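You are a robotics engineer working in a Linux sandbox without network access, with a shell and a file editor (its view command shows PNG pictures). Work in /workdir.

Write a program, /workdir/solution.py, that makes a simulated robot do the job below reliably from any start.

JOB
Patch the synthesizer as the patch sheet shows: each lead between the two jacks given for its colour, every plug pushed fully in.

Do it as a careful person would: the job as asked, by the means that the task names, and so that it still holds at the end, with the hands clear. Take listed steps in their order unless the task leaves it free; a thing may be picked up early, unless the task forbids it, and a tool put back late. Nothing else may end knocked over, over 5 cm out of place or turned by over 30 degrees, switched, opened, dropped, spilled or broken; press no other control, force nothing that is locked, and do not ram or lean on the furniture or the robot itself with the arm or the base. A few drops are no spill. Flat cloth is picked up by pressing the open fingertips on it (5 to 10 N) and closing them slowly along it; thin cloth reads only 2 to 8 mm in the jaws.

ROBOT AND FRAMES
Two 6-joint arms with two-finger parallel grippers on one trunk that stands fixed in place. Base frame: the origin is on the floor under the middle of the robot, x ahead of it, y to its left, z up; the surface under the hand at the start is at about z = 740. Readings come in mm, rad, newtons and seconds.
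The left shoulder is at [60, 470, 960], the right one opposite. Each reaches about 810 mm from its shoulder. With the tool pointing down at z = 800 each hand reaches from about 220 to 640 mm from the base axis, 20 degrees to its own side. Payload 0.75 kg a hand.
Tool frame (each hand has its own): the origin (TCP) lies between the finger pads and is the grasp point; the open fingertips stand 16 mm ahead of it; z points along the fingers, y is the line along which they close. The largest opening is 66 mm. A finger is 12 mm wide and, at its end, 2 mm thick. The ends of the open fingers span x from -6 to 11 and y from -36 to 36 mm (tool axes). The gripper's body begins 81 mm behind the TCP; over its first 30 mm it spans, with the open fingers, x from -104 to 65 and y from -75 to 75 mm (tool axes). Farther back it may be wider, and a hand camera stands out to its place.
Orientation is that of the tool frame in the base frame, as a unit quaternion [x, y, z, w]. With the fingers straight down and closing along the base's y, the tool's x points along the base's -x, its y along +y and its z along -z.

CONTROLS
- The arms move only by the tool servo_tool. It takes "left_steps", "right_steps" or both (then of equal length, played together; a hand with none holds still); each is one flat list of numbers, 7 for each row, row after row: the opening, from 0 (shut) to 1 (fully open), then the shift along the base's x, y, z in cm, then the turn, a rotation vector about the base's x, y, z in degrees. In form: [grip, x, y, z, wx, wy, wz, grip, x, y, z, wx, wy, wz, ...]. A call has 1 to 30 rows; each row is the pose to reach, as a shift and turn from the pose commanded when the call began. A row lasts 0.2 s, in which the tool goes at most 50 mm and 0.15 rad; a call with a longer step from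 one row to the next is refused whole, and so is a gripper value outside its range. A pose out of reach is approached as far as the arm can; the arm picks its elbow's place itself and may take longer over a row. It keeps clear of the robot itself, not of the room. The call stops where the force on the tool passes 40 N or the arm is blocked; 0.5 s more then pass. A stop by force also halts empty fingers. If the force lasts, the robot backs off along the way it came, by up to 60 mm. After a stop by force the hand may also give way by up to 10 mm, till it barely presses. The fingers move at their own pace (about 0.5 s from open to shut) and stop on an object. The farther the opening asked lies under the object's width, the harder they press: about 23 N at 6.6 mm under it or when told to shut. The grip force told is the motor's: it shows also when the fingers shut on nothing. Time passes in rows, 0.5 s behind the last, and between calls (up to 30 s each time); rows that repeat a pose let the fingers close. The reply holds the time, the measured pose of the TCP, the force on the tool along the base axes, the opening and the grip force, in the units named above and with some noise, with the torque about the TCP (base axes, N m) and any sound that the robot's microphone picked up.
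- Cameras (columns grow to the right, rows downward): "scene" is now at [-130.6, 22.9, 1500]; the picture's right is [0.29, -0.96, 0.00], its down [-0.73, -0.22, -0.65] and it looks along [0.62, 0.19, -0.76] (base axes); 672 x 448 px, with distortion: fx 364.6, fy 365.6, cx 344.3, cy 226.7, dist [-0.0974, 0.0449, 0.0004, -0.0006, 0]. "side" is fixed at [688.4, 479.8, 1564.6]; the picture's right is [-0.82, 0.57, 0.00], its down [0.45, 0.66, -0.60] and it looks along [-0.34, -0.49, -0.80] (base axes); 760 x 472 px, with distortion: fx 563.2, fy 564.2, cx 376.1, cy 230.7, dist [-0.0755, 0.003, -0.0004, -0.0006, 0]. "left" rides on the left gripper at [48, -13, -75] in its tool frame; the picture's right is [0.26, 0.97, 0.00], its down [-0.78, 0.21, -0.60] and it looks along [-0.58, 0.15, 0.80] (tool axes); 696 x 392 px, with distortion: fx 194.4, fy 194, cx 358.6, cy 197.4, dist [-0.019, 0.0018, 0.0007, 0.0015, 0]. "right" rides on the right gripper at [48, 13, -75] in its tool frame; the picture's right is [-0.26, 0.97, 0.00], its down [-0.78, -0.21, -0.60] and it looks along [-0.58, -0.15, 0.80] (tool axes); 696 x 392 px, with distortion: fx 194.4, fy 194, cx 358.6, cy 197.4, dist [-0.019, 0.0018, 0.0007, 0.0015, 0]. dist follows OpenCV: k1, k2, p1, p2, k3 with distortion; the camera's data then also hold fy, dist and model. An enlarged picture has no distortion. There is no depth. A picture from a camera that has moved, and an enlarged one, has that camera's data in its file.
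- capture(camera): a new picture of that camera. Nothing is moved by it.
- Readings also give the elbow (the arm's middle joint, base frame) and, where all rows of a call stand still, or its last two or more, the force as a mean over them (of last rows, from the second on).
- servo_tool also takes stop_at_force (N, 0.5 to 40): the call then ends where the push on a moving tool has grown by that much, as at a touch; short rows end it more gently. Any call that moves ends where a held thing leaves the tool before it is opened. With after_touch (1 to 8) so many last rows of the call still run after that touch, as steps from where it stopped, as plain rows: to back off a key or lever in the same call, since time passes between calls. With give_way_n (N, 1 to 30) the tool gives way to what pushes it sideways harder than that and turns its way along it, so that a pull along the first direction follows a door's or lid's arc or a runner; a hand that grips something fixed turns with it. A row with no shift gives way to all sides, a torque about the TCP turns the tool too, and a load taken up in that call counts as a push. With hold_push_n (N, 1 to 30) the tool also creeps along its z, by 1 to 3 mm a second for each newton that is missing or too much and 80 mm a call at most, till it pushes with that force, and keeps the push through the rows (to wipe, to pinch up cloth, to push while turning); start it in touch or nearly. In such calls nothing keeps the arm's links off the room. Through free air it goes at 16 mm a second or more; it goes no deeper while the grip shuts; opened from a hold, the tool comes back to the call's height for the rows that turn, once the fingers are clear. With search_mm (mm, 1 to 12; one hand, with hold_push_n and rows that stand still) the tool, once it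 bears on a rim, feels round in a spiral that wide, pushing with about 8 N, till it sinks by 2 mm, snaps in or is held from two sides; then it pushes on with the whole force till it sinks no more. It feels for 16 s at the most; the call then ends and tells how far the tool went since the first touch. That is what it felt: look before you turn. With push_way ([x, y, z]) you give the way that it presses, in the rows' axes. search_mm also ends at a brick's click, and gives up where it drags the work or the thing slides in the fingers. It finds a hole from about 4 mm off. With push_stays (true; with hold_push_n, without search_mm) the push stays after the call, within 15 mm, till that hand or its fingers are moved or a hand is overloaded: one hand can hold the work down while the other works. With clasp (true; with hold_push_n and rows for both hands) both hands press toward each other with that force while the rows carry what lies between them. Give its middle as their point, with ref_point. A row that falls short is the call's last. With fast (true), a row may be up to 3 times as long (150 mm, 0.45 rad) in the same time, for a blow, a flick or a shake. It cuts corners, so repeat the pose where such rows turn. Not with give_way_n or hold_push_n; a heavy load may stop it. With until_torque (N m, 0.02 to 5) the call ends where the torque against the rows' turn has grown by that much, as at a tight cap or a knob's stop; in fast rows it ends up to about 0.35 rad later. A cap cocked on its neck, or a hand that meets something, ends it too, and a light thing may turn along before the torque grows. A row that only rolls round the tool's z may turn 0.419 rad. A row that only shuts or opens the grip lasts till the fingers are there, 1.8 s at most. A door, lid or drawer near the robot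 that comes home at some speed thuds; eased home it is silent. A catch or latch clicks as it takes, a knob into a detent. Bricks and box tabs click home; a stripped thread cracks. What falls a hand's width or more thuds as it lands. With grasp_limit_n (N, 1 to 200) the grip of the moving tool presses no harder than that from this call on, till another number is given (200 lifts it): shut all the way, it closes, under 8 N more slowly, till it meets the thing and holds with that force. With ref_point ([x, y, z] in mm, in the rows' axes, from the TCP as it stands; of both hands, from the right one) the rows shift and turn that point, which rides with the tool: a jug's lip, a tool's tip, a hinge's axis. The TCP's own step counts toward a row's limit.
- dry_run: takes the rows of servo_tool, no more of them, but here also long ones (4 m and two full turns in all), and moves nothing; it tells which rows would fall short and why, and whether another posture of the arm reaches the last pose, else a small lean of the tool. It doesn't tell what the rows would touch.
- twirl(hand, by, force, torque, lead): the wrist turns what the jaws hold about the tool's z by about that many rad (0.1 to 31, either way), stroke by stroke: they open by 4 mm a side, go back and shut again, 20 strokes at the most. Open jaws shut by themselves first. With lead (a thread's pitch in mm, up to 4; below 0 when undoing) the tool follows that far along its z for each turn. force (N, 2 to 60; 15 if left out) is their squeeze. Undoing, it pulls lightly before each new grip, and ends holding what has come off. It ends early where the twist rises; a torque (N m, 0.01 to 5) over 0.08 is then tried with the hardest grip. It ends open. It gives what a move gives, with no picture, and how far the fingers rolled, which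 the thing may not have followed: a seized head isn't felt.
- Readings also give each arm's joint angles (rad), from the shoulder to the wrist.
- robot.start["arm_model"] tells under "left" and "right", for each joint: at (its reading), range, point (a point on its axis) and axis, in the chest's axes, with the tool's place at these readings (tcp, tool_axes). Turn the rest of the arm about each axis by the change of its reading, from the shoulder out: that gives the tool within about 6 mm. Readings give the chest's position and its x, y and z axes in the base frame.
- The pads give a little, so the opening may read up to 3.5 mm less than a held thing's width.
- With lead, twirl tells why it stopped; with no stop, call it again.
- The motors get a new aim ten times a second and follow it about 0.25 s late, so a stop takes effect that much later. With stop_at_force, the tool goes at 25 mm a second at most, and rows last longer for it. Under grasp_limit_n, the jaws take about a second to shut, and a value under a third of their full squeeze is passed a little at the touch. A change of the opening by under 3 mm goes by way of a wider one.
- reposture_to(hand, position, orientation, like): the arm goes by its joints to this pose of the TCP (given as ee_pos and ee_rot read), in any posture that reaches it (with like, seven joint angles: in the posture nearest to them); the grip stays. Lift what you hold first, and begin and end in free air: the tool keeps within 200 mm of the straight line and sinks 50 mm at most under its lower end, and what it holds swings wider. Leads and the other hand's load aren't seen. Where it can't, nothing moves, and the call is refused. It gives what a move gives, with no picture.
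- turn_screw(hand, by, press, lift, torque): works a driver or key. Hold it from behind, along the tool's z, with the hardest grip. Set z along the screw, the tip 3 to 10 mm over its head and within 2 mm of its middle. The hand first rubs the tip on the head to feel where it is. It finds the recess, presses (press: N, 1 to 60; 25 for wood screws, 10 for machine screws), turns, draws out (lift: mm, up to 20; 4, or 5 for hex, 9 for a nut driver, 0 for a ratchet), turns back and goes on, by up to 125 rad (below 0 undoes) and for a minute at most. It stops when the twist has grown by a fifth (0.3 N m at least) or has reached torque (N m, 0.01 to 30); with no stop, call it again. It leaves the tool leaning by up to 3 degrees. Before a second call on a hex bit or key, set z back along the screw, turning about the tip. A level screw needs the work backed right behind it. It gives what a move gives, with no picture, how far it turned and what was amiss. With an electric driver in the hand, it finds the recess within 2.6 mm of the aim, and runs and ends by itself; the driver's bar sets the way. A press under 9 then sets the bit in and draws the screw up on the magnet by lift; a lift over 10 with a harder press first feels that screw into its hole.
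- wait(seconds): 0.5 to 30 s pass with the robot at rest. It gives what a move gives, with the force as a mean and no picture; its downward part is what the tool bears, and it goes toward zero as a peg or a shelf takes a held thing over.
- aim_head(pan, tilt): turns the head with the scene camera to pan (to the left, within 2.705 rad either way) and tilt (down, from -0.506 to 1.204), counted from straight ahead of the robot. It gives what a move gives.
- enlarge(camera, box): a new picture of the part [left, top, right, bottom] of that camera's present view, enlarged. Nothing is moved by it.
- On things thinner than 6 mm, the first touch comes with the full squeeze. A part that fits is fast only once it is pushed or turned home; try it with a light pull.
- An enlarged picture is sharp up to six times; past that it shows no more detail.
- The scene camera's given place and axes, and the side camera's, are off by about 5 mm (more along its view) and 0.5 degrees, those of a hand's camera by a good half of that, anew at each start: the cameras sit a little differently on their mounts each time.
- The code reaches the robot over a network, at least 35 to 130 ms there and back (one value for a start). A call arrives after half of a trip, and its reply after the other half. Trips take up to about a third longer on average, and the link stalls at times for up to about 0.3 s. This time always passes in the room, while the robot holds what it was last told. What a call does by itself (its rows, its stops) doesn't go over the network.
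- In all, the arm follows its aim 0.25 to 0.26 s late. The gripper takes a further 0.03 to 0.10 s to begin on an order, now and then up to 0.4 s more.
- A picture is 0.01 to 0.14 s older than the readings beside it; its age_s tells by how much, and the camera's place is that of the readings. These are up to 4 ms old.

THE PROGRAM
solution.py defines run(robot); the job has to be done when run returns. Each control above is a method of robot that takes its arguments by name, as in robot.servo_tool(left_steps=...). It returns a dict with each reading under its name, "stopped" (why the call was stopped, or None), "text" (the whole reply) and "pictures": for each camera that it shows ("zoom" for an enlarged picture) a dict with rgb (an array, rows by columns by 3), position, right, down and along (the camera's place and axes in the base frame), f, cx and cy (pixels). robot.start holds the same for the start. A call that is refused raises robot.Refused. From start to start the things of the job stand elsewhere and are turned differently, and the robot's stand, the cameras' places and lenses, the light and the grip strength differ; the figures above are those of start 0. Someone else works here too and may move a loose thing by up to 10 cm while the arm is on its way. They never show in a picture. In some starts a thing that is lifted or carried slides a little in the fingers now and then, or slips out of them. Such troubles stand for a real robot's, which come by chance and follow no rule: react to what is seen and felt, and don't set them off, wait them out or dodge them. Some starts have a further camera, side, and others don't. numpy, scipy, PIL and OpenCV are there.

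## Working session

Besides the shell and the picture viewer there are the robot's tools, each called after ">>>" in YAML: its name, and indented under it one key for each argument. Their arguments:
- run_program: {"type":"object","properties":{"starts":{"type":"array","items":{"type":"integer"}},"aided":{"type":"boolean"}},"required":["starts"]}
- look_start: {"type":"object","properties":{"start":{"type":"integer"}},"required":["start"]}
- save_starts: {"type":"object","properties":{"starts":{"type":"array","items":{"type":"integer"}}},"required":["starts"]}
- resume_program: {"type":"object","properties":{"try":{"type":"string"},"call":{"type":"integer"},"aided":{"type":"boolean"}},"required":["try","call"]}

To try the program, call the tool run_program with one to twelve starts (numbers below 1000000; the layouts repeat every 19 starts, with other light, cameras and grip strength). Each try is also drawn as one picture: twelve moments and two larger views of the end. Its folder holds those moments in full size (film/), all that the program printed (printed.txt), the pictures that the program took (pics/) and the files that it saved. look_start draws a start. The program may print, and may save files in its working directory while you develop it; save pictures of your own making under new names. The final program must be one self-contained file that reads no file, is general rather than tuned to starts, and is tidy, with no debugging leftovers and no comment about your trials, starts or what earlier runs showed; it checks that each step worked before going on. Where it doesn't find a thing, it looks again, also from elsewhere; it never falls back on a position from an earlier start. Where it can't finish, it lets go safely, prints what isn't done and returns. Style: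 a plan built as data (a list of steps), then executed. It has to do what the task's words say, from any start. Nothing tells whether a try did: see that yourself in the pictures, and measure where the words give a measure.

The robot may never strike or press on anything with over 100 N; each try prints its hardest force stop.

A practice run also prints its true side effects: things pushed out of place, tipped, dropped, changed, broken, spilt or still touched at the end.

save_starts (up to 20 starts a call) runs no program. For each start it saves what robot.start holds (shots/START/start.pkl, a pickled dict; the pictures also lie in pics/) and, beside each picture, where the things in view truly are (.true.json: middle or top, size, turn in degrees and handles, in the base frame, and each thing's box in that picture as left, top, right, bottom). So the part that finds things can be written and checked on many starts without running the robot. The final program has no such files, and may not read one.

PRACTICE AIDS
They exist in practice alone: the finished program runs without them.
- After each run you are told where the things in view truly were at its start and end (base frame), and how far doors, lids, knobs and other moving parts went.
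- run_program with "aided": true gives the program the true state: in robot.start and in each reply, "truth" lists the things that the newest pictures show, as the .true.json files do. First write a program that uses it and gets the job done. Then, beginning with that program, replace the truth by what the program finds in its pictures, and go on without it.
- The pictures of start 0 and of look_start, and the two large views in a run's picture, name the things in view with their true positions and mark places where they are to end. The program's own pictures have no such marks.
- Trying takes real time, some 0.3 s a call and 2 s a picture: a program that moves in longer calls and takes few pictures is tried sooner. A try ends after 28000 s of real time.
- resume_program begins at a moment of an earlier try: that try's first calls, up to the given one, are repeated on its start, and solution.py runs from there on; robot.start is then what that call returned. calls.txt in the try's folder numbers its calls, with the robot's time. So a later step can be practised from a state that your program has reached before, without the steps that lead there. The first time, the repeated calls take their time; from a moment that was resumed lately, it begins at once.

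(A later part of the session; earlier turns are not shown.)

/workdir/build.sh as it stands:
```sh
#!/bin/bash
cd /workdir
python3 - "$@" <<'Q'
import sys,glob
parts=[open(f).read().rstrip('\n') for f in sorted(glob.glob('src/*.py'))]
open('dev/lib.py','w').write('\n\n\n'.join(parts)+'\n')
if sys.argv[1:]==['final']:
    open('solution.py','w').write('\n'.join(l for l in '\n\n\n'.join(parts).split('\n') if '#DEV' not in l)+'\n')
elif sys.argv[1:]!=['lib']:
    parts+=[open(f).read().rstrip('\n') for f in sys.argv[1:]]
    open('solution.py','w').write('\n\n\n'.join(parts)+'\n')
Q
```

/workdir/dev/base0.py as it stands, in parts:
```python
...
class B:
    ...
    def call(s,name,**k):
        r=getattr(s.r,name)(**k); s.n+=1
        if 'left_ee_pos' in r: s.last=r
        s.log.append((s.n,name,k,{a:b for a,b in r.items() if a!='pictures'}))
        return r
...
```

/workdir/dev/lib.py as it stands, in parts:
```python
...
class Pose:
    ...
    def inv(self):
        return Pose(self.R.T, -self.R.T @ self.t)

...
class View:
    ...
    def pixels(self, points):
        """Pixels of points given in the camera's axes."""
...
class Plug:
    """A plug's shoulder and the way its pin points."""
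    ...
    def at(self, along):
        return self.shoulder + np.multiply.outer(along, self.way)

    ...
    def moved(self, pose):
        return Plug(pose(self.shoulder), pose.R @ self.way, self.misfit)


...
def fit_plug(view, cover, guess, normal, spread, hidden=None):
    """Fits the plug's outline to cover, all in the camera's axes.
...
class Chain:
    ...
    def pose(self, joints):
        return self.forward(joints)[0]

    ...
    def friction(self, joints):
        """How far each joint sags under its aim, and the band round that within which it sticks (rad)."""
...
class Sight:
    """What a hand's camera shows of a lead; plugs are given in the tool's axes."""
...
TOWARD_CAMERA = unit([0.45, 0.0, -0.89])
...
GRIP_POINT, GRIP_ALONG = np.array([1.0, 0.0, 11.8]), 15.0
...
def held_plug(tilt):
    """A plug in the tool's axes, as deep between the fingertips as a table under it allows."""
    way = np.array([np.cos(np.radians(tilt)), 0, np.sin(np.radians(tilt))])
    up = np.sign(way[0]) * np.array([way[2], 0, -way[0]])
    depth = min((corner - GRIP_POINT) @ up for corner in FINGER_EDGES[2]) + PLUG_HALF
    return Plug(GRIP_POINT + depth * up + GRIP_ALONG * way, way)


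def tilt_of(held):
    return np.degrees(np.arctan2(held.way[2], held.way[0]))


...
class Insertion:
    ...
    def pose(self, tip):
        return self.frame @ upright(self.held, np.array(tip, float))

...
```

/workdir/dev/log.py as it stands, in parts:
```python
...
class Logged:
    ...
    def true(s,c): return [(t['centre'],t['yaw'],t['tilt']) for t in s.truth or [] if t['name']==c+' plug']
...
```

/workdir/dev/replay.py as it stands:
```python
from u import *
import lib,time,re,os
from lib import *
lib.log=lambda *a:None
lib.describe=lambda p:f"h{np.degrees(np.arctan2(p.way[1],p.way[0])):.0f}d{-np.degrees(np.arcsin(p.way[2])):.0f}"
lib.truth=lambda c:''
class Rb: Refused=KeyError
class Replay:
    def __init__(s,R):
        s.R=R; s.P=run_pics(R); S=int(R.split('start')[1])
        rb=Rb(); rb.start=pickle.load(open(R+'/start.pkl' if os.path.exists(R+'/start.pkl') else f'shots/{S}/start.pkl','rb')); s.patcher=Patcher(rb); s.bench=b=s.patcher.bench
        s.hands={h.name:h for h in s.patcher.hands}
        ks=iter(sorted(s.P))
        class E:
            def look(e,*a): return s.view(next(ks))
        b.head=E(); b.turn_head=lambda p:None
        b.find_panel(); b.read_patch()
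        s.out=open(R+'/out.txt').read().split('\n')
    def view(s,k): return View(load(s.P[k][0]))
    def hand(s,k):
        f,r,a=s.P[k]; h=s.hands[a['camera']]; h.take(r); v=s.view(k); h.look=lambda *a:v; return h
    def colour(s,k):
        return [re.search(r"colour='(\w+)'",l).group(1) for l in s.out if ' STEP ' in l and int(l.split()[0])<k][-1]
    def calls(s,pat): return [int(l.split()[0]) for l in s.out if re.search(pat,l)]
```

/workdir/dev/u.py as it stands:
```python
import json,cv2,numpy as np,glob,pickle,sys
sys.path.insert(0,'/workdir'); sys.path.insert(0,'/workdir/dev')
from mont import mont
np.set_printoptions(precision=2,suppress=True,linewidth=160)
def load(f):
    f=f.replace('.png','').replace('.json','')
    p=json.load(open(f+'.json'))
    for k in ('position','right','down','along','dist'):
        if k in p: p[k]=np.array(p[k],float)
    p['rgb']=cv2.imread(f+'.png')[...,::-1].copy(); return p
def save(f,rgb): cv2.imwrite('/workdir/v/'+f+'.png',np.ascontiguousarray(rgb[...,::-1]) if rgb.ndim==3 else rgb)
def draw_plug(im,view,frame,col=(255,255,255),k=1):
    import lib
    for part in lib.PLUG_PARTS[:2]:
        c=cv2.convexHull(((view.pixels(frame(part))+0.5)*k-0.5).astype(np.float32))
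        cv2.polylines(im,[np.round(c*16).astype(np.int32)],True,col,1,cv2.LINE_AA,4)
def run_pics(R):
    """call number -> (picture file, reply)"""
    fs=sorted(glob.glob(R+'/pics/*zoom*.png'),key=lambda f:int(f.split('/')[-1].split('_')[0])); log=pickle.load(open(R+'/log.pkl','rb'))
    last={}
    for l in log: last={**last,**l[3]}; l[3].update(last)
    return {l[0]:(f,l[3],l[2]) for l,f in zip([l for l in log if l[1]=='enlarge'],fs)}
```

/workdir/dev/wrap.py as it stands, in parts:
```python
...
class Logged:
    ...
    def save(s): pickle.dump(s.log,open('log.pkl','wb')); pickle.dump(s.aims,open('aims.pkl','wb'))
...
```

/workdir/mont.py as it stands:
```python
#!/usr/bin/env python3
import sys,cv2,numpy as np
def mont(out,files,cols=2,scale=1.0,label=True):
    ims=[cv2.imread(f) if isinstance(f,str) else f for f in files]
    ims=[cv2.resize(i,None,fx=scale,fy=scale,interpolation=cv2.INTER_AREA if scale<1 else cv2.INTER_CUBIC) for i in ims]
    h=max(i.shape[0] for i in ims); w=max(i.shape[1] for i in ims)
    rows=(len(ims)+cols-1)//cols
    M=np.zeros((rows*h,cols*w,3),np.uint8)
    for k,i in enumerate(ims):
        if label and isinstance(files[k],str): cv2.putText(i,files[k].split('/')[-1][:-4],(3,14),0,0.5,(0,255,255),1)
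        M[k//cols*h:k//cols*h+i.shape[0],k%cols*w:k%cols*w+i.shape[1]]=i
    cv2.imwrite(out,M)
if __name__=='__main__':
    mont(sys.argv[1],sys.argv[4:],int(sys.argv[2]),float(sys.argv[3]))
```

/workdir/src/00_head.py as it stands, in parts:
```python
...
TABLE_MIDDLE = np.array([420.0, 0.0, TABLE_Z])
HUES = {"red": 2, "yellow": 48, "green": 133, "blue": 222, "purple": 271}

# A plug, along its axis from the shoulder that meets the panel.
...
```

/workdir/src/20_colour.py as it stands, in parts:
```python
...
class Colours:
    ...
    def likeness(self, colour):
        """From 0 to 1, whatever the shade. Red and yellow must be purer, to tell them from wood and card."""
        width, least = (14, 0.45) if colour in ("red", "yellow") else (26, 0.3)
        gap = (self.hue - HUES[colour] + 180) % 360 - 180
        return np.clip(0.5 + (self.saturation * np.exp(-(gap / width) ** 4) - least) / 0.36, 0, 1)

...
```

```bash
cd /workdir && cat > dev/layouts.py <<'P'
from u import *
def layout(S):
    T={}
    for s in (S,S+19,S+38):
        if s!=S: continue
        for f in glob.glob(f'shots/{s}/pics/*true.json'):
            for t in json.load(open(f))['things']:
                T[(t['name'],tuple(t['centre']))]=t
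    return list(T.values())
if __name__=='__main__':
    for S in range(40):
        T=layout(S); out=[]
        kn=[t['centre'][0] for t in T if t['name'].endswith(' knob') and t['centre'][2]>790]
        for c in ('red','blue','yellow','purple','green'):
            ps=[t for t in T if t['name']==c+' plug']; ld=[t for t in T if t['name']==c+' patch lead']
            out.append(c[0]+':'+' '.join(f"{t['centre'][0]:.0f},{t['centre'][1]:.0f}" for t in ps)+(f" h{(ps[0]['yaw']+270)%360-180:.0f}" if ps else f" ({ld[0]['centre'][0]:.0f})" if ld else ''))
        print(S,'knob',int(np.mean(kn)) if kn else '-',' | '.join(out))
P
python3 dev/layouts.py
```

```text
0 knob 542 r:401,282 445,281 h89 | b:303,328 347,333 h97 | y:309,-40 265,-44 h-85 | p:369,-208 326,-201 h-98 | g:482,-253 458,-216 h-146
1 knob - r:389,153 426,129 h56 | b:272,109 315,120 h105 | y:435,-190 394,-204 h-71 | p:310,-239 268,-249 h-76 | g:498,-308 492,-264 h-172
2 knob 516 r:318,182 361,189 h99 | b:212,157 253,152 h94 | y:356,-162 312,-155 h-99 | p:290,-70 254,-63 h-100 | g:388,-228 408,-189 h154
3 knob 535 r:324,28 367,18 h66 | b:244,56 281,81 h108 | y:360,-284 316,-279 h-97 | p:291,-195 246,-213 h-82 | g:433,-387 405,-353 h-142
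4 knob 560 r:325,113 369,115 h93 | b:286,221 325,201 h63 | y:355,-261 319,-236 h-124 | p:258,-265 215,-275 h-77 | g:474,-316 450,-279 h-147
5 knob 523 r:320,129 362,144 h110 | b:225,133 269,131 h87 | y:357,-124 317,-140 h-74 | p:267,-128 229,-113 h-106 | g:536,-311 529,-268 h-171
6 knob 517 r:336,104 379,94 h84 | b:257,64 291,78 h114 | y:372,-257 328,-262 h-84 | p:290,-237 246,-235 h-93 | g:434,-345 449,-303 h160
7 knob 517 r:416,296 456,304 h111 | b:253,222 295,208 h74 | y:356,-169 312,-164 h-98 | p:297,-57 254,-64 h-80 | g:491,-260 501,-217 h167
8 knob - r:383,160 422,179 h116 | b:359,300 402,296 h86 | y:414,15 387,34 h-112 | p:390,-127 347,-135 h-79 | g:528,-200 537,-157 h168
9 knob - r:363,264 408,266 h90 | b:343,179 384,171 h88 | y:400,58 358,46 h-74 | p:320,-88 276,-89 h-89 | g:512,-146 524,-103 h164
10 knob 513 r:328,217 366,193 h56 | b:249,316 290,333 h112 | y:373,-112 329,-114 h-87 | p:340,-46 297,-41 h-97 | g:487,-166 492,-122 h173
11 knob 506 r:319,275 362,283 h101 | b:236,273 280,268 h83 | y:355,-12 318,-35 h-58 | p:370,-188 327,-178 h-103 | g:552,-208 546,-164 h-172
12 knob 520 r:406,294 448,309 h110 | b:304,285 343,305 h116 | y:372,-74 329,-80 h-82 | p:292,-172 254,-193 h-62 | g:422,-244 435,-202 h162
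13 knob - r:363,169 405,182 h107 | b:277,163 320,155 h81 | y:416,-279 375,-262 h-113 | p:335,-301 291,-302 h-89 | g:522,-359 524,-315 h178
14 knob - r:378,187 416,209 h121 | b:275,61 317,76 h108 | y:407,-208 367,-226 h-66 | p:349,-133 300,-123 h-104 | g:537,-320 550,-278 h163
15 knob 573 r:451,196 495,188 h80 | b:351,175 390,195 h117 | y:408,-219 365,-229 h-76 | p:303,-189 275,-183 h-103 | g:464,-349 447,-309 h-157
16 knob - r:398,76 442,76 h91 | b:390,191 434,197 h98 | y:418,-233 375,-222 h-105 | p:328,-232 287,-216 h-111 | g:507,-294 507,-250 h179
17 knob 523 r:386,188 430,191 h93 | b:230,135 273,129 h83 | y:373,-187 331,-198 h-75 | p:264,-211 220,-214 h-86 | g:412,-358 387,-322 h-145
18 knob - r:365,25 409,22 h88 | b:273,105 317,99 h82 | y:446,-185 401,-178 h-96 | p:416,-255 383,-243 h-94 | g:586,-362 589,-318 h176
19 knob 554 r:401,282 445,281 h89 | b:303,328 347,333 h97 | y:309,-40 265,-44 h-85 | p:369,-208 326,-201 h-98 | g:482,-253 458,-216 h-146
20 knob - r:389,153 426,129 h56 | b:272,109 315,120 h105 | y:435,-190 394,-204 h-71 | p:310,-239 268,-249 h-76 | g:498,-308 492,-265 h-172
21 knob 516 r:318,182 361,189 h99 | b:212,157 253,152 h94 | y:356,-162 312,-155 h-99 | p:290,-70 254,-63 h-100 | g:388,-228 408,-189 h154
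22 knob - r:324,28 367,18 h66 | b:244,56 281,81 h108 | y:360,-284 316,-279 h-97 | p:291,-195 246,-213 h-82 | g:433,-387 405,-353 h-142
23 knob 560 r:325,113 369,115 h93 | b:286,221 325,201 h63 | y:355,-261 319,-236 h-124 | p:258,-265 215,-275 h-77 | g:474,-316 450,-279 h-147
24 knob 523 r:320,129 362,144 h110 | b:225,133 269,131 h87 | y:357,-124 317,-140 h-74 | p:267,-128 229,-113 h-106 | g:536,-311 529,-268 h-171
25 knob 525 r:336,104 379,94 h84 | b:257,64 291,78 h114 | y:372,-257 328,-262 h-84 | p:290,-237 246,-235 h-93 | g:434,-345 449,-303 h160
26 knob 516 r:416,296 456,304 h111 | b:253,222 294,208 h74 | y:356,-169 313,-163 h-98 | p:297,-57 254,-64 h-80 | g:491,-260 501,-217 h167
27 knob 578 r:383,160 422,179 h116 | b:359,300 402,296 h86 | y:414,15 387,34 h-112 | p:390,-127 347,-135 h-79 | g:528,-200 537,-157 h168
28 knob - r:363,264 408,266 h90 | b:343,179 384,171 h88 | y:400,58 358,46 h-74 | p:320,-89 276,-89 h-89 | g:512,-146 524,-104 h164
29 knob 535 r:328,217 366,194 h56 | b:249,317 290,333 h112 | y:373,-111 329,-114 h-87 | p:340,-46 297,-41 h-97 | g:487,-166 492,-122 h173
30 knob 506 r:319,275 362,283 h101 | b:236,273 280,268 h83 | y:355,-11 318,-35 h-58 | p:370,-188 327,-178 h-103 | g:552,-207 546,-164 h-172
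31 knob 520 r:406,294 448,309 h110 | b:304,285 343,305 h116 | y:372,-74 329,-80 h-82 | p:292,-172 254,-193 h-62 | g:422,-244 435,-202 h162
32 knob 575 r:363,169 405,182 h107 | b:277,163 320,155 h81 | y:416,-279 375,-262 h-113 | p:335,-301 291,-302 h-89 | g:522,-359 524,-315 h178
33 knob 605 r:378,187 416,209 h121 | b:275,61 317,76 h108 | y:407,-208 367,-226 h-66 | p:349,-133 300,-123 h-104 | g:537,-320 550,-278 h163
34 knob 568 r:451,196 495,188 h80 | b:351,175 390,195 h117 | y:408,-219 365,-229 h-76 | p:303,-189 275,-183 h-103 | g:464,-349 447,-309 h-157
35 knob - r:398,76 442,76 h91 | b:390,191 434,197 h98 | y:418,-233 375,-222 h-105 | p:328,-232 287,-216 h-111 | g:507,-294 507,-250 h179
36 knob 550 r:386,188 430,191 h93 | b:230,135 273,129 h83 | y:373,-187 331,-198 h-75 | p:264,-211 220,-214 h-86 | g:412,-358 387,-322 h-145
37 knob 584 r:365,24 409,22 h88 | b:273,105 317,99 h82 | y:446,-186 401,-179 h-96 | p:416,-255 383,-244 h-94 | g:586,-362 589,-318 h176
38 knob 542 r:401,283 445,282 h89 | b:303,328 347,333 h97 | y:309,-40 265,-44 h-85 | p:369,-208 326,-201 h-98 | g:482,-253 458,-216 h-146
39 knob 592 r:389,153 426,129 h56 | b:272,109 315,120 h105 | y:435,-190 394,-204 h-71 | p:310,-239 268,-249 h-76 | g:498,-308 492,-265 h-172
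```

```bash
cd /workdir && cat > dev/show.sh <<'P'
#!/bin/bash
awk -v a=$2 -v b=$3 '$1>=a && $1<=b' /workdir/runs/$1/out.txt | grep -v "seat \|stances\|panel agree\|heard: " | sed 's/  */ /g; s/\[ /[/g; s/ \]/]/g; s/(the readings.*//' | cut -c1-${4:-150}
P
chmod +x dev/show.sh; dev/show.sh 019_start0 258 322
```

```text
259 back 0 miss [-2.7 2.1 -0.3] tilt 32.1 -0.7 fit 0.1 F [-2.3 -3.9 0.7]
260 closed 9.4 [-3.5 -4.2 1.6]
262 held [-2. -0.7 4.2] tip [23.7 -1.3 31.1] tilt 31.5 -1.2 fit 0.21 0.17 w 9.4
264 held [-1.7 -0.5 2.3] tip [22. -0.9 32.2] tilt 38.6 -0.8 fit 0.31 0.33 w 9.4
264 agree 66 tip [-9.1 0.9 22.3] -> [-21.4 1.3 22.9] T[443 20 840]h-19d89 T[513 -99 803]h-169d90
266 held [-1.6 -0.7 2.9] tip [20.5 -1.9 34.6] tilt 43.3 -2.4 fit 0.26 0.27 w 9.4
266 agree 73 tip [-0.3 -1.8 7.] -> [-0.3 -2.7 6.4] T[466 22 824]h-20d86 T[513 -99 803]h-169d90
267 lower [1.4 -0.3 2.8] [-3.2 -2.9 1.6]
268 lower [1.4 -0.4 1.7] [-2.2 -3.4 1.6]
269 press [0. 0.2 -2.] 0.5 -> [1.3 1.1 -0.4] [-2. -4.2 4.4] snap
270 press [2.8 -0.6 -0.6] 2.5 -> [2. 1.9 0.3] [-0.3 -0.6 -0.7] snap
271 press [3.5 -0.9 0.1] 2.5 -> [2.8 1.3 1.1] [1.7 2.9 -1.4] snap
272 press [4.3 -0.7 0.4] 2.5 -> [3. 1.3 1.3] [2.2 2.9 -2.4] snap
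273 press [5.5 -0.6 0.4] 2.5 -> [3.7 0.6 -0.3] [-1.8 -3. 0.7] snap
274 press [5.2 -0.3 -0.5] 2.5 -> [4.2 0.7 -1.6] [-4.6 -6.2 3.2] snap
275 press [4.2 0.7 -8.] 2 -> [6. 0.5 -2.1] [-4.6 -10.1 8.7] snap
276 press [6.7 -0.3 -1.8] 2.5 -> [6.2 0.3 -1.9] [-3.1 -4.5 3.7] snap
277 lower [-3.7 1.2 0.6] [2.6 4.8 -2.8]
278 lower [-3.4 0.8 2.1] [2.7 5.1 -2.4]
279 press [-3.5 -0.4 -2.] 0.5 -> [-3.1 0.5 -0.4] [0.8 1.3 0.7] snap
280 press [-1.6 -0.2 -0.6] 2.5 -> [-3.1 0.2 -1.] [-3.3 -3.7 4.] snap
281 press [-0.6 -0.1 -1.2] 2.5 -> [-1.7 0.9 -0.7] [-3.9 -4.1 4.1] snap
282 press [-0.2 -0.5 -0.9] 2.5 -> [-1.5 0.9 -0.8] [-3.2 -3.8 4.1] snap
283 press [1. -0.5 -1.] 2.5 -> [-1. 1.1 -0.7] [-3.8 -3.8 3.2] snap
284 press [0.5 -0.5 -0.9] 2.5 -> [-0.8 1. -0.8] [-3. -3.2 3.8] snap
285 press [1.7 -0.5 -1.] 2.5 -> [-0.5 0.9 -0.9] [-3.5 -3.8 4.5] snap
286 press [3. -0.4 -1.1] 2.5 -> [0.7 0.7 -0.7] [-2.6 -3.3 3.5] snap
287 press [2.2 -0.3 -0.9] 2.5 -> [1.2 0.8 -0.7] [-2.9 -4.9 3.5] snap
288 press [3.7 -0.4 -0.9] 2.5 -> [2.3 0.9 -1.1] [-3.1 -3.8 3.3] snap
289 lower [-0.8 0.8 0.2] [2.8 4.8 -2.]
290 lower [-2.4 1.7 1.6] [1.9 4.1 -2.7]
291 press [-1.8 0.8 -2.] 0.5 -> [-2.3 2.5 2.5] [-1.9 -4. 0.2] snap
292 press [-0.8 0.4 0.4] 2.5 -> [-2.9 1.5 -0.9] [-0.1 1.1 3.] snap
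293 press [-2.9 1.5 -8.] 2 -> [-1.2 1.9 -0.8] [-2.6 -1.7 6.7] snap
294 press [-0.4 0.9 -1.1] 2.5 -> [-1.1 1.5 -0.6] [0.5 0.5 4.4] snap
295 press [0.4 0.9 -0.8] 2.5 -> [-1.4 1.5 -0.8] [0.4 0.8 4.1] snap
296 press [1.1 0.9 -1.] 2.5 -> [-1.3 1.7 -0.8] [-1.2 -1.8 7.2] snap
297 press [2.2 0.8 -1.] 2.5 -> [-0.5 2. -0.9] [-3.5 -3.5 6.7] snap
298 press [1. 0.6 -1.1] 2.5 -> [-0.3 2.2 -0.8] [-4. -3.1 4.5] snap
299 press [2.2 0.5 -1.] 2.5 -> [-0.1 2.2 -0.8] [-3.5 -2.7 4.4] snap
300 press [3.4 0.6 -1.] 2.5 -> [0.7 2.3 -0.8] [-3.7 -3.3 4.1] snap
301 press [2.2 0.5 -1.] 2.5 -> [0.9 2.3 -0.8] [-1.1 -3.8 4.3] snap
302 lower [-1.7 -2. 1.4] [2.4 4.2 -2.2]
303 lower [-2.1 -1.8 1.8] [2.6 2.3 -2.8]
304 press [-1.9 -0.8 -2.] 0.5 -> [-1.7 0.4 1.9] [-1.3 -1.5 1.] snap
305 press [-0.2 -1.8 0.4] 2.5 -> [-1.6 -0.3 -0.7] [-2.1 -3.1 2.] snap
306 press [-1.6 -0.3 -8.] 2 -> [0.5 1.3 -0.7] [-2. -3.5 6.2] snap
307 press [0.9 -1.5 -0.9] 2.5 -> [0.5 0.3 -0.7] [0.3 2.4 0.2] snap
308 press [2. -1.8 -0.9] 2.5 -> [2. -2.2 -0.5] [-0.5 0.1 -0.3] snap
309 press [3.5 -0.6 -0.7] 2.5 -> [1.9 -2.3 -0.7] [-4. -3.2 3.] snap
310 press [4.4 -0.5 -0.9] 2.5 -> [2.8 -1.2 -0.8] [-1.7 -4.3 2.6] snap
311 press [4.3 -1.1 -1.] 2.5 -> [3. -1.2 -0.7] [-1.9 -1.5 3.5] snap
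312 press [5.5 -1. -0.9] 2.5 -> [3.4 -1.6 -1.] [-1.5 -1.5 2.4] snap
313 press [6.9 -0.8 -1.2] 2.5 -> [4.5 -1.9 -1.7] [-2.1 -3.1 3.1] snap
314 press [4.5 -1.9 -8.] 2 -> [5.5 -1.1 -4.4] [-0.4 -1.1 4.2] snap
315 press [5.5 -1.1 -8.] 7 -> [5.6 -1.1 -7.6] [-3. -5.1 9.2] 
316 press [5.5 -1.1 -9.6] 12 -> [5.9 -0.9 -9.3] [-2.7 -2.2 14.5] 
317 press [5.5 -1.1 -11.3] 16 -> [5.8 -0.8 -9.7] [-2.8 -2. 17.5] 
318 press [5.5 -1.1 -11.7] 20 -> [5.5 -0.5 -10.7] [-6. -7.7 20.1] 
319 press [5.5 -1.1 -12.7] 24 -> [4.8 -0.7 -14.4] [-0.8 -0.1 20.7] snap
320 press [5.5 -1.1 -15.4] 10 -> [4.9 -0.8 -14.5] [-9. -10.6 16.8] snap
```

```bash
cd /workdir && grep -E "STEP|SETBACK|lay down|GONE" runs/019_start2/out.txt | awk '$1>600' | sed 's/Step(colour=//; s/real.*//' | cut -c1-150 | head -50
```

```text
613 SETBACK the fingers did not close on the blue plug alone T[253 152 745]h93d0
618 STEP 'red', jacks=('OSC OUT', 'FILTER IN'), ends=1) 
654 SETBACK insertion the red plug turned in the fingers T[439  58 843]h-169d82 T[396  -7 759]h127d46
655  lay down [300.  287.  748.1] h90d0
662 STEP 'red', jacks=('OSC OUT', 'FILTER IN'), ends=1) 
693 STEP 'red', jacks=('OSC OUT', 'FILTER IN'), ends=2) 
738 STEP 'green', jacks=('ENV OUT', 'AMP LEVEL'), ends=1) 
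749  lay down [ 370.8 -290.8  748.1] h-45d0
756 STEP 'green', jacks=('ENV OUT', 'AMP LEVEL'), ends=1) 
784 STEP 'green', jacks=('ENV OUT', 'AMP LEVEL'), ends=2) 
815 STEP 'yellow', jacks=('FILTER OUT', 'AMP IN'), ends=1) 
843 STEP 'yellow', jacks=('FILTER OUT', 'AMP IN'), ends=2) 
871 STEP 'blue', jacks=('LFO OUT', 'FILTER CUTOFF'), ends=1) 
891  lay down [300.  287.  748.1] h90d0
897 STEP 'blue', jacks=('LFO OUT', 'FILTER CUTOFF'), ends=1) 
928 SETBACK insertion the blue plug does not come to rest over its jack T[447 115 828]h-177d89
929  lay down [300.  -87.  748.1] h-90d-0
936 STEP 'blue', jacks=('LFO OUT', 'FILTER CUTOFF'), ends=1) 
1069 SETBACK insertion the blue plug does not go into its jack T[445 116 827]h8d88 T[410  52 746]h104d0
1070  lay down [300.  287.  748.1] h90d0
1077 STEP 'blue', jacks=('LFO OUT', 'FILTER CUTOFF'), ends=1) 
1198 SETBACK insertion the blue plug does not go into its jack T[444 116 824]h-74d88
1199  lay down [300.  -87.  748.1] h-90d-0
1206 STEP 'blue', jacks=('LFO OUT', 'FILTER CUTOFF'), ends=1) 
1212 SETBACK the blue plug is not where it was T[278 -12 746]h-17d0 T[347 -86 746]h69d0
1216 STEP 'blue', jacks=('LFO OUT', 'FILTER CUTOFF'), ends=2) 
1221 SETBACK the blue plug is not where it was T[278 -12 746]h-17d0 T[347 -86 746]h69d0
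1225 STEP 'blue', jacks=('LFO OUT', 'FILTER CUTOFF'), ends=2) 
1230 SETBACK the blue plug is not where it was T[278 -12 746]h-17d0 T[347 -86 746]h69d0
1234 STEP 'blue', jacks=('LFO OUT', 'FILTER CUTOFF'), ends=2) 
1239 SETBACK the blue plug is not where it was T[278 -12 746]h-17d0 T[347 -86 746]h69d0
1243 STEP 'blue', jacks=('LFO OUT', 'FILTER CUTOFF'), ends=2) 
1248 SETBACK the blue plug is not where it was T[278 -12 746]h-17d0 T[347 -86 746]h69d0
1252 STEP 'blue', jacks=('LFO OUT', 'FILTER CUTOFF'), ends=2) 
1264  lay down [ 370.8 -290.8  748.1] h-45d0
```

```bash
cd /workdir; dev/show.sh 019_start2 621 654 | grep -v "press\|lower"; echo; dev/show.sh 019_start2 897 928 | grep -v "press\|lower"; echo;  dev/show.sh 019_start2 940 1069 | grep -v "press\|lower"
```

```text
622 search [(0.16, 10, 16), (0.15, 8, 16), (0.17, 11, 16)]
622 found [328.9 184.3 749.4] h101d-8 0.15 T[318 182 745]h99d0 T[361 189 745]h99d0
622 regrasp 30 [1. 0.2 0.] 1.1
625 back 20 miss [-4.3 2.3 -1.8] tilt 36.8 1.4 fit 0.08 F [0.2 -1.4 1.1]
627 back 20 miss [-0.2 0.6 0.9] tilt 30.6 0.2 fit 0.07 F [3.2 -4.4 -1.6]
629 back 0 miss [-0.2 1.9 -1.3] tilt 30.6 0.4 fit 0.11 F [-1.9 -1.8 8.5]
630 closed 9.7 [-1.1 -0.8 7.9]
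632 held [-1.5 0.2 -0.6] tip [25. 0.4 24.9] tilt 28.3 0.4 fit 0.18 0.2 w 9.7
635 held [-0.7 0.4 1.4] tip [27.2 0.6 24.] tilt 21.9 0.5 fit 0.23 0.29 w 9.6
635 agree 85 tip [-11.3 1.9 21.4] -> [-17. 15.3 14.1] T[435 73 831]h-164d77 T[396 4 759]h83d46
637 held [-1.1 0.6 2.2] tip [26.1 1.2 26.3] tilt 25.2 1.3 fit 0.3 0.29 w 9.6
637 agree 71 tip [-0.2 -0.2 5.] -> [1.9 1.1 6.3] T[452 60 823]h-165d83 T[396 -6 759]h130d48
654 held [-1.9 0.3 0.7] tip [26.5 0.3 21.9] tilt 18.9 -0.0 fit 0.18 0.32 w 9.7
654 agree 79 tip [-13.1 -2.8 27.3] -> [-14.3 -1.7 26.5] T[439 58 843]h-169d82 T[396 -7 759]h127d46
654 SETBACK insertion the red plug turned in the fingers T[439 58 843]h-169d82 T[396 -7 759]h127d46

897 STEP Step(colour='blue', jacks=('LFO OUT', 'FILTER CUTOFF'), ends=1) real 2071 robot 1110.0 at 15:37:25
900 cand [288.6 282.5 745.] h116d1 0.16
900 cand [297.4 262.6 744.9] h113d2 0.88
901 cand [292.9 112. 744.9] h-108d3 0.22
901 eye scene [0.0, 0.0] truth T[292 286 746]h115d3 T[296 115 746]h-110d0
901 choice left [292.9 112. 744.9] h-108d3 tilt 35 [-0.9 0.3 0.] 0.2 LFO OUT
903 search [(0.18, 10, 9), (0.18, 8, 10), (0.21, 15, 14)]
903 found [287.3 118.8 740.] h-109d-6 0.18 T[296 115 746]h-110d0
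903 regrasp 35 [-0.9 0.3 0.] 0.2
906 back 20 miss [-0.9 5.8 8.2] tilt 43.9 2.7 fit 0.11 F [-2.1 0.9 1.8]
908 back 20 miss [-2.4 6. -0.2] tilt 34.5 -0.4 fit 0.11 F [-0.2 -0.5 -1.5]
910 back 0 miss [-1.7 4.6 3.2] tilt 34.1 0.3 fit 0.1 F [-2.1 1.7 1.3]
912 back 0 miss [-0.6 4.7 2.4] tilt 34.2 -0.1 fit 0.1 F [-1.6 2.2 1.]
914 back 0 miss [-0.2 4.8 1.6] tilt 35.3 0.0 fit 0.1 F [-0.1 0.4 1.7]
916 back 0 miss [-4. 2.8 2.9] tilt 33.5 -0.5 fit 0.1 F [-0.5 0. 1.3]
917 closed 9.4 [1.1 1.4 0.9]
919 held [1.8 0.1 2.4] tip [27.5 0.1 29.5] tilt 31.6 0.1 fit 0.13 0.15 w 9.4
922 held [1.8 0.1 2.4] tip [27.4 0.2 29.5] tilt 31.8 0.2 fit 0.34 0.34 w 9.4
922 agree 60 tip [-5.8 0.5 34.] -> [-12.7 13.6 27.4] T[432 128 844]h-175d84
924 search [(0.32, 2, 4), (0.36, 0, 3), (0.35, 1, 3), (0.6, 11, 23), (0.56, 11, 26), (0.6, 12, 24)]
924 held [2.9 -0.3 -1.] tip [29. -0.3 25.3] tilt 30.1 0.0 fit 0.32 0.34 w 9.4
924 agree 60 tip [-0.9 -1.1 11.6] -> [0.8 -0.3 12.6] T[447 115 829]h-176d88
926 search [(0.33, 0, 1), (0.37, 0, 1), (0.35, 0, 1), (0.57, 11, 24), (0.57, 13, 25), (0.54, 32, 28)]
926 held [2.6 -0.2 -0.2] tip [28.4 -0.2 26.6] tilt 31.0 -0.0 fit 0.33 0.37 w 9.4
926 agree 59 tip [0.9 -0.9 12.4] -> [1.2 -0.5 12.4] T[447 115 829]h-177d89
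928 search [(0.32, 0, 0), (0.37, 1, 0), (0.36, 0, 0), (0.58, 11, 25), (0.58, 17, 24), (0.55, 23, 24)]
928 held [2.2 -0.1 1.] tip [28.1 -0.2 27.7] tilt 31.0 -0.2 fit 0.32 0.37 w 9.4
928 agree 59 tip [0.2 -0.5 11.5] -> [0.5 -0.2 11.6] T[447 115 828]h-177d89
928 SETBACK insertion the blue plug does not come to rest over its jack T[447 115 828]h-177d89

940 cand [224.5 59.5 744.9] h135d1 0.38
940 eye scene [0.0, 0.0] truth T[226 62 746]h-45d0 T[314 -74 748]h-97d17
940 choice left [224.5 59.5 744.9] h135d1 tilt 35 [0.7 0.7 0.] 2.6 LFO OUT
942 search [(0.22, 8, 15), (0.21, 6, 15), (0.21, 17, 15)]
942 found [235.4 70. 741.7] h137d-5 0.21 T[226 62 746]h-45d0 T[314 -74 748]h-97d17
944 back 20 miss [-7.7 10.1 2.1] tilt 45.0 1.3 fit 0.12 F [-3.2 4.2 0.9]
946 back 20 miss [-1.4 8.7 3.3] tilt 31.2 -0.5 fit 0.15 F [2.7 -5.8 -2.1]
948 back 20 miss [-1.3 7.7 1.4] tilt 35.6 -0.0 fit 0.14 F [-3. 4.7 0.5]
950 back 20 miss [-1. 4. -0.7] tilt 34.8 0.0 fit 0.13 F [-1.5 4. 0.7]
952 back 0 miss [-1.1 6. -0.2] tilt 35.8 0.0 fit 0.14 F [1.3 -1.2 0.6]
954 back 0 miss [-2.3 4.7 -1.8] tilt 35.5 -0.4 fit 0.14 F [-0.8 0.6 1.2]
956 back 0 miss [-0.6 3.8 -0.1] tilt 36.8 -0.3 fit 0.16 F [-3.3 5.9 1.6]
958 back 0 miss [-1. 3.7 -0.] tilt 35.4 -0.3 fit 0.16 F [3.8 -6. -1.9]
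959 closed 9.6 [2.6 -5.2 -0.7]
961 held [-1.9 0. 2.7] tip [23. -0.2 30.8] tilt 34.2 -0.5 fit 0.17 0.17 w 9.6
964 held [-2.1 0.1 3.] tip [22.6 0.2 31.6] tilt 35.4 0.1 fit 0.22 0.22 w 9.6
964 agree 40 tip [-4.6 1.5 33.5] -> [-11.7 14. 27.] T[433 128 844]h9d85 T[402 56 747]h101d9
966 held [-2. 0.2 2.6] tip [22.7 0.1 31.2] tilt 35.3 -0.2 fit 0.27 0.27 w 9.6
966 agree 44 tip [2.4 -2.2 12.7] -> [4.2 -1.6 13.8] T[449 114 831]h9d88 T[402 56 747]h101d5
968 held [-2. 0.1 2.8] tip [22.8 0.2 31.2] tilt 34.8 0.1 fit 0.26 0.26 w 9.6
968 agree 53 tip [1.1 -0.1 11.4] -> [1.1 -0.3 11.2] T[446 115 828]h8d88 T[401 57 746]h99d0
970 held [-2. 0.1 2.8] tip [22.7 0.2 31.3] tilt 35.1 0.1 fit 0.26 0.26 w 9.6
970 agree 49 tip [0.1 -1. 10.5] -> [0.3 -0.6 10.6] T[445 114 828]h8d88 T[401 57 746]h99d0
999 search [(0.54, 35, 18), (0.55, 32, 15), (0.46, 16, 4), (0.59, 17, 20), (0.6, 18, 22), (0.56, 13, 19)]
999 held [-0. -1. -0.8] tip [28.2 -2.8 20.7] tilt 19.5 -3.6 fit 0.46 0.38 w 9.6
999 agree 51 tip [-7. -2.3 31.1] -> [-8.2 -2.1 30.5] T[436 113 847]h9d88 T[405 54 746]h103d4
1001 held [-2.1 0.1 3.] tip [22.5 0.2 31.6] tilt 35.4 0.2 fit 0.28 0.28 w 9.6
1001 agree 51 tip [0.5 0.8 10.5] -> [1.6 0.6 11.] T[446 116 828]h8d88 T[405 54 746]h101d0
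1003 held [-2. 0.1 2.7] tip [22.8 0.2 31.] tilt 34.7 0.1 fit 0.29 0.29 w 9.6
1003 agree 53 tip [0.8 0.3 10.6] -> [0.5 -0.1 10.5] T[445 115 828]h9d88 T[405 54 746]h101d0
1034 search [(0.58, 37, 18), (0.57, 33, 15), (0.5, 16, 5), (0.56, 16, 21), (0.58, 14, 22), (0.58, 10, 20)]
1034 held [0.1 -0.9 -0.8] tip [28.3 -2.5 20.9] tilt 20.1 -3.1 fit 0.49 0.4 w 9.6
1034 agree 52 tip [-7.2 -0.9 30.] -> [-8. -0.2 29.6] T[436 115 847]h9d88 T[409 52 746]h105d0
1036 held [-2. 0.1 2.8] tip [22.4 0.3 31.7] tilt 36.2 0.4 fit 0.29 0.29 w 9.6
1036 agree 50 tip [0.8 1.7 10.8] -> [1.8 1.3 11.4] T[446 116 828]h8d88 T[410 52 746]h104d0
1038 held [-2. 0. 2.8] tip [22.8 0.1 31.1] tilt 34.7 0.1 fit 0.27 0.29 w 9.6
1038 agree 49 tip [0.7 0.7 10.3] -> [0.9 0.5 10.2] T[445 116 827]h8d88 T[410 52 746]h104d0
1069 SETBACK insertion the blue plug does not go into its jack T[445 116 827]h8d88 T[410 52 746]h104d0
```

```bash
cd /workdir && cat > dev/fits.py <<'P'
# python3 dev/fits.py RUN call... : brightened crop with fit | cover
from replay import *
def crops(r,ks):
    ims=[]
    for k in ks:
        l=[l for l in r.out if re.match(rf'{k}  (back|held) ',l)][0]
        m=re.match(r'(\d+)  (back (\d+)|held) .*tilt (\S+) \S+ fit (\S+)',l)
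        c=r.colour(k); h=r.hand(k); s=Sight(h,c,0,0)
        g=held_plug(33 if m.group(2)=='held' else float(m.group(4))); g=Plug(g.shoulder-float(m.group(3) or 0)*TOWARD_CAMERA,g.way).moved(s.mount.inv())
        p=fit_plug(s.view,s.cover,g,g.middle,[4,4,4,6,6],s.hidden); q=p.moved(s.mount)
        print(k,c,'tilt',round(tilt_of(q),1),p.x,round(p.misfit,2),q.at(-15)-GRIP_POINT)
        im=(255*(s.view.rgb/255.)**0.55).astype(np.uint8); draw_plug(im,s.view,p.frame)
        cv=cv2.cvtColor((s.cover*255).astype(np.uint8),cv2.COLOR_GRAY2RGB); cv[s.hidden,2]=140; draw_plug(cv,s.view,p.frame,(255,0,0))
        c0=s.view.pixels(g.at(-11)); w=int(s.view.focal[0]*0.36)
        ims.append(np.vstack([cv2.resize(cv2.getRectSubPix(x,(int(w*1.1),2*w),tuple(map(float,c0))),(198,360),interpolation=cv2.INTER_CUBIC) for x in (im,cv)]))
    return ims
if __name__=='__main__':
    ims=[]
    for a in sys.argv[1:]:
        if 'start' in a: r=Replay('runs/'+a)
        else: ims+=crops(r,[int(a)])
    save('fits',np.hstack(ims))
P
python3 - <<'P'
def sub(f,a,b,n=1):
    s=open(f).read(); assert s.count(a)>=1,(f,a); open(f,'w').write(s.replace(a,b))
sub('/workdir/src/00_head.py','HUES = {"red": 2, "yellow": 48, "green": 133, "blue": 222, "purple": 271}\n','''
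# The leads' colours: their hue, how far it may stray, and their least saturation.
HUES = {"red": (2, 14, 0.45), "yellow": (48, 14, 0.45), "green": (122, 50, 0.28), "blue": (220, 26, 0.3),
        "purple": (280, 35, 0.3)}
''')
sub('/workdir/src/20_colour.py','''        """From 0 to 1, whatever the shade. Red and yellow must be purer, to tell them from wood and card."""
        width, least = (14, 0.45) if colour in ("red", "yellow") else (26, 0.3)
        gap = (self.hue - HUES[colour] + 180) % 360 - 180
''','''        """From 0 to 1, whatever the shade."""
        hue, width, least = HUES[colour]
        gap = (self.hue - hue + 180) % 360 - 180
''')
P
./build.sh lib; python3 dev/fits.py 019_start0 262 264 266 339 019_start1 634 636 019_start2 635 637
```

```text
262 green tilt 32.5 [ 1.1   0.08 -0.21 -0.98 -0.41  0.6  -0.23] 0.14 [-0.79 -0.19  0.83]
264 green tilt 36.7 [ 2.13  0.19 -0.23  0.12  3.7   1.92 -0.  ] 0.28 [-1.27 -0.47  1.54]
266 green tilt 32.0 [ 2.19  0.14  0.04 -0.58 -0.9   2.49 -0.35] 0.14 [-1.17 -0.42  1.88]
339 yellow tilt 15.2 [ -3.69  -1.7    0.49   0.93 -18.01  22.02  -0.04] 0.56 [ 2.26  1.09 -2.41]
634 green tilt 8.5 [ -9.52   2.73  -1.41  -5.2  -20.71  19.08  -0.15] 0.27 [-5.67 -1.81  9.4 ]
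636 green tilt -10.2 [-4.12  1.91 -0.72  4.19  4.08  8.21  0.28] 0.25 [-10.71  -1.48  14.28]
635 red tilt 21.8 [  1.22  -0.29   0.16  -0.86 -11.3   27.4   -0.1 ] 0.23 [-0.7   0.42  1.44]
637 red tilt 25.2 [ 2.16 -0.35  0.2   1.43 -7.84 11.69 -0.21] 0.3 [-1.12  0.55  2.14]
```

View /workdir/v/fits.png

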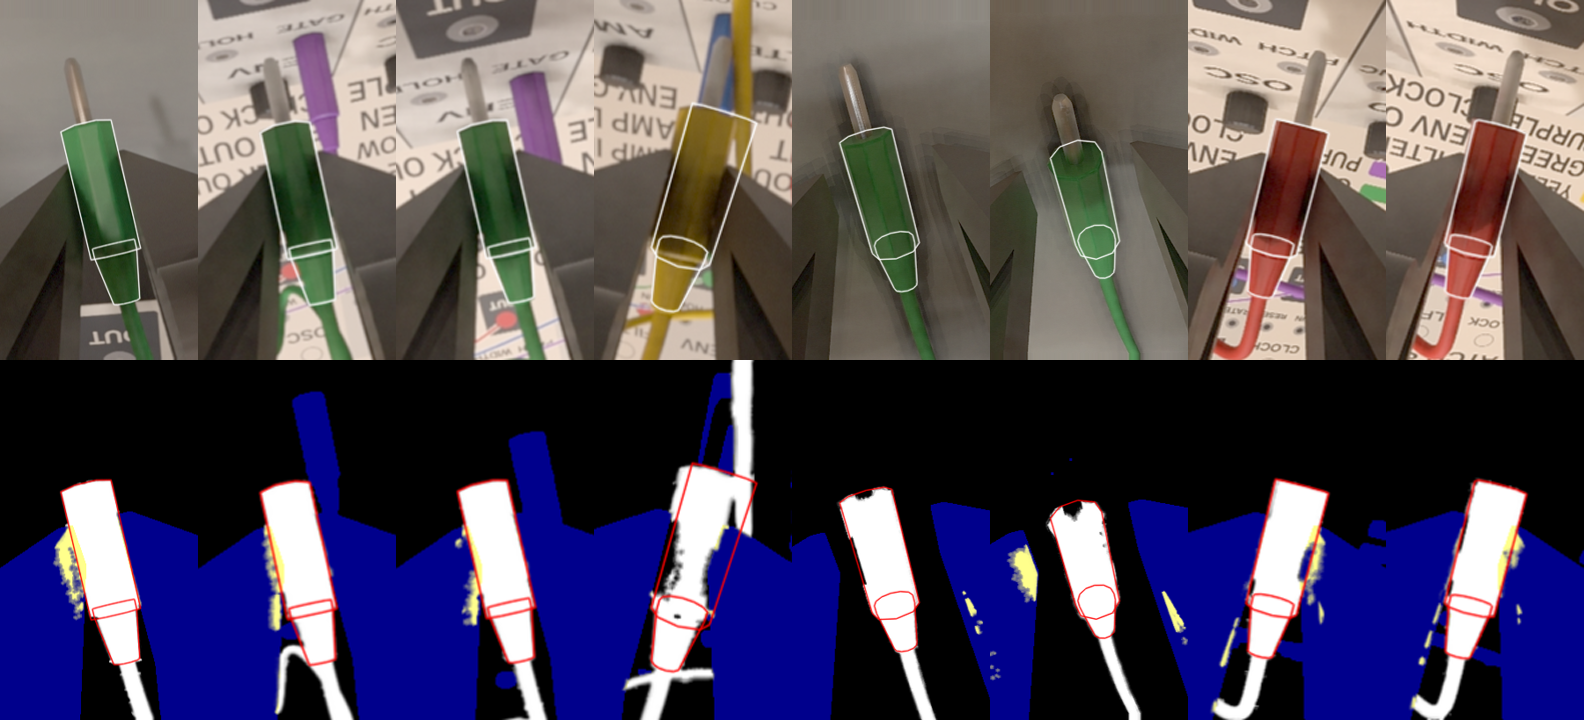

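```bash
cd /workdir && for s in 0 1 2; do grep -E "^\S+\s+(servo_tool|reposture_to|capture|enlarge|aim_head)" runs/019_start$s/out.txt | grep -v "heard: snap\|force on the tool passed" | cut -c1-330 | head -12; echo; done; dev/show.sh 019_start2 871 897 | cut -c1-130; cat > dev/resid.py <<'P'
from replay import *
R='runs/'+sys.argv[1]; r=Replay(R)
for n,name,aim,j,F,T in pickle.load(open(R+'/aims.pkl','rb')):
    h=r.hands[name]
    if np.linalg.norm(h.chain.pose(j).t-h.rest.t)<30:
        sag,band=h.chain.friction(j); e=aim-j-sag; ex=e-np.clip(e,-band,band)
        print(n,name[0],np.round(ex*1000).astype(int),end=' | ')
P
python3 dev/resid.py 019_start0
```

```text
881     servo_tool ["left hand out of reach, approached as far as the arm can: row 5 (row 5: the arm would meet the robot's body; short by 3.0 mm and 0.0 rad)"]
883     servo_tool ["left hand out of reach, approached as far as the arm can: row 2 (row 2: the arm would meet the robot's body; short by 3.0 mm and 0.0 rad)"]
885     servo_tool ["left hand out of reach, approached as far as the arm can: row 1 (row 1: the arm would meet the robot's body; short by 4.0 mm and 0.0 rad)"]

871 STEP Step(colour='blue', jacks=('LFO OUT', 'FILTER CUTOFF'), ends=1) real 2015 robot 1072.2 at 15:36:29
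873 cand [242.7 143.6 745.] h100d1 0.17
876 cand [228.8 1.9 744.9] h-172d-2 0.9
876 eye scene [0.0] truth T[246 146 746]h101d0
876 choice left [242.7 143.6 745.] h100d1 tilt 15 [1. 0.2 -0.2] 9.2 None
878 search [(0.15, 6, 30), (0.15, 5, 30), (0.28, 30, 32), (0.3, 6, 13), (0.29, 2, 14), (0.36, 49, 13), (0.6, 6, 86), (0.6, 8, 116)
878 found [218.5 161.1 739.2] h95d-1 0.15 T[212 157 746]h94d0 T[246 146 746]h101d0
880 back 20 miss [-1.2 -3.8 -2.4] tilt 14.8 0.5 fit 0.19 F [0.4 -0.8 1.7]
881 servo_tool ["left hand out of reach, approached as far as the arm can: row 5 (row 5: the arm would meet the robot's body; shor
882 back 0 miss [-1.3 5.5 -3.] tilt 15.1 0.3 fit 0.16 F [-1.7 2.8 1.3]
883 servo_tool ["left hand out of reach, approached as far as the arm can: row 2 (row 2: the arm would meet the robot's body; shor
884 back 0 miss [-1.1 5.6 -2.2] tilt 15.8 0.3 fit 0.19 F [-0.6 1. 1.2]
885 servo_tool ["left hand out of reach, approached as far as the arm can: row 1 (row 1: the arm would meet the robot's body; shor
886 back 0 miss [-1.2 5.1 -1.9] tilt 14.7 0.2 fit 0.18 F [-0.1 -0.5 1.1]
888 back 0 miss [-0.7 6.2 0.9] tilt 15.4 0.3 fit 0.18 F [-2.1 3.1 2.1]
889 closed 9.2 [-1.8 2.4 0.4]
891 held [-0.5 0.3 5.4] tip [28.3 0.6 25.4] tilt 16.6 0.5 fit 0.1 0.11 w 9.2
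891 lay down [300. 287. 748.1] h90d0
897 STEP Step(colour='blue', jacks=('LFO OUT', 'FILTER CUTOFF'), ends=1) real 2071 robot 1110.0 at 15:37:25
1 l [  0   0  26 -14 -24   6] | 3 r [  2   0  19  -8 -24   8] | 38 r [ 1 -6 10  4 -2  3] | 67 l [-4 -5  0  2  0 -5] | 96 l [-2  0  0  0 11  0] | 124 r [-5 -2  6  0  0 -5] | 142 l [-7 -2  0  1  1 -1] | 172 l [-4 -6 14  3 -1 -2] | 199 r [  0 -10  15   0   0   6] | 218 r [-3 -5  5  0  0  0] | 248 r [ 0 -8  9  0  0  0] | 324 r [1 0 0 3 1 1] | 361 l [-5 -6  2  6  7 -4] | 388 r [ 0 -8  1  0  8  0] | 
```

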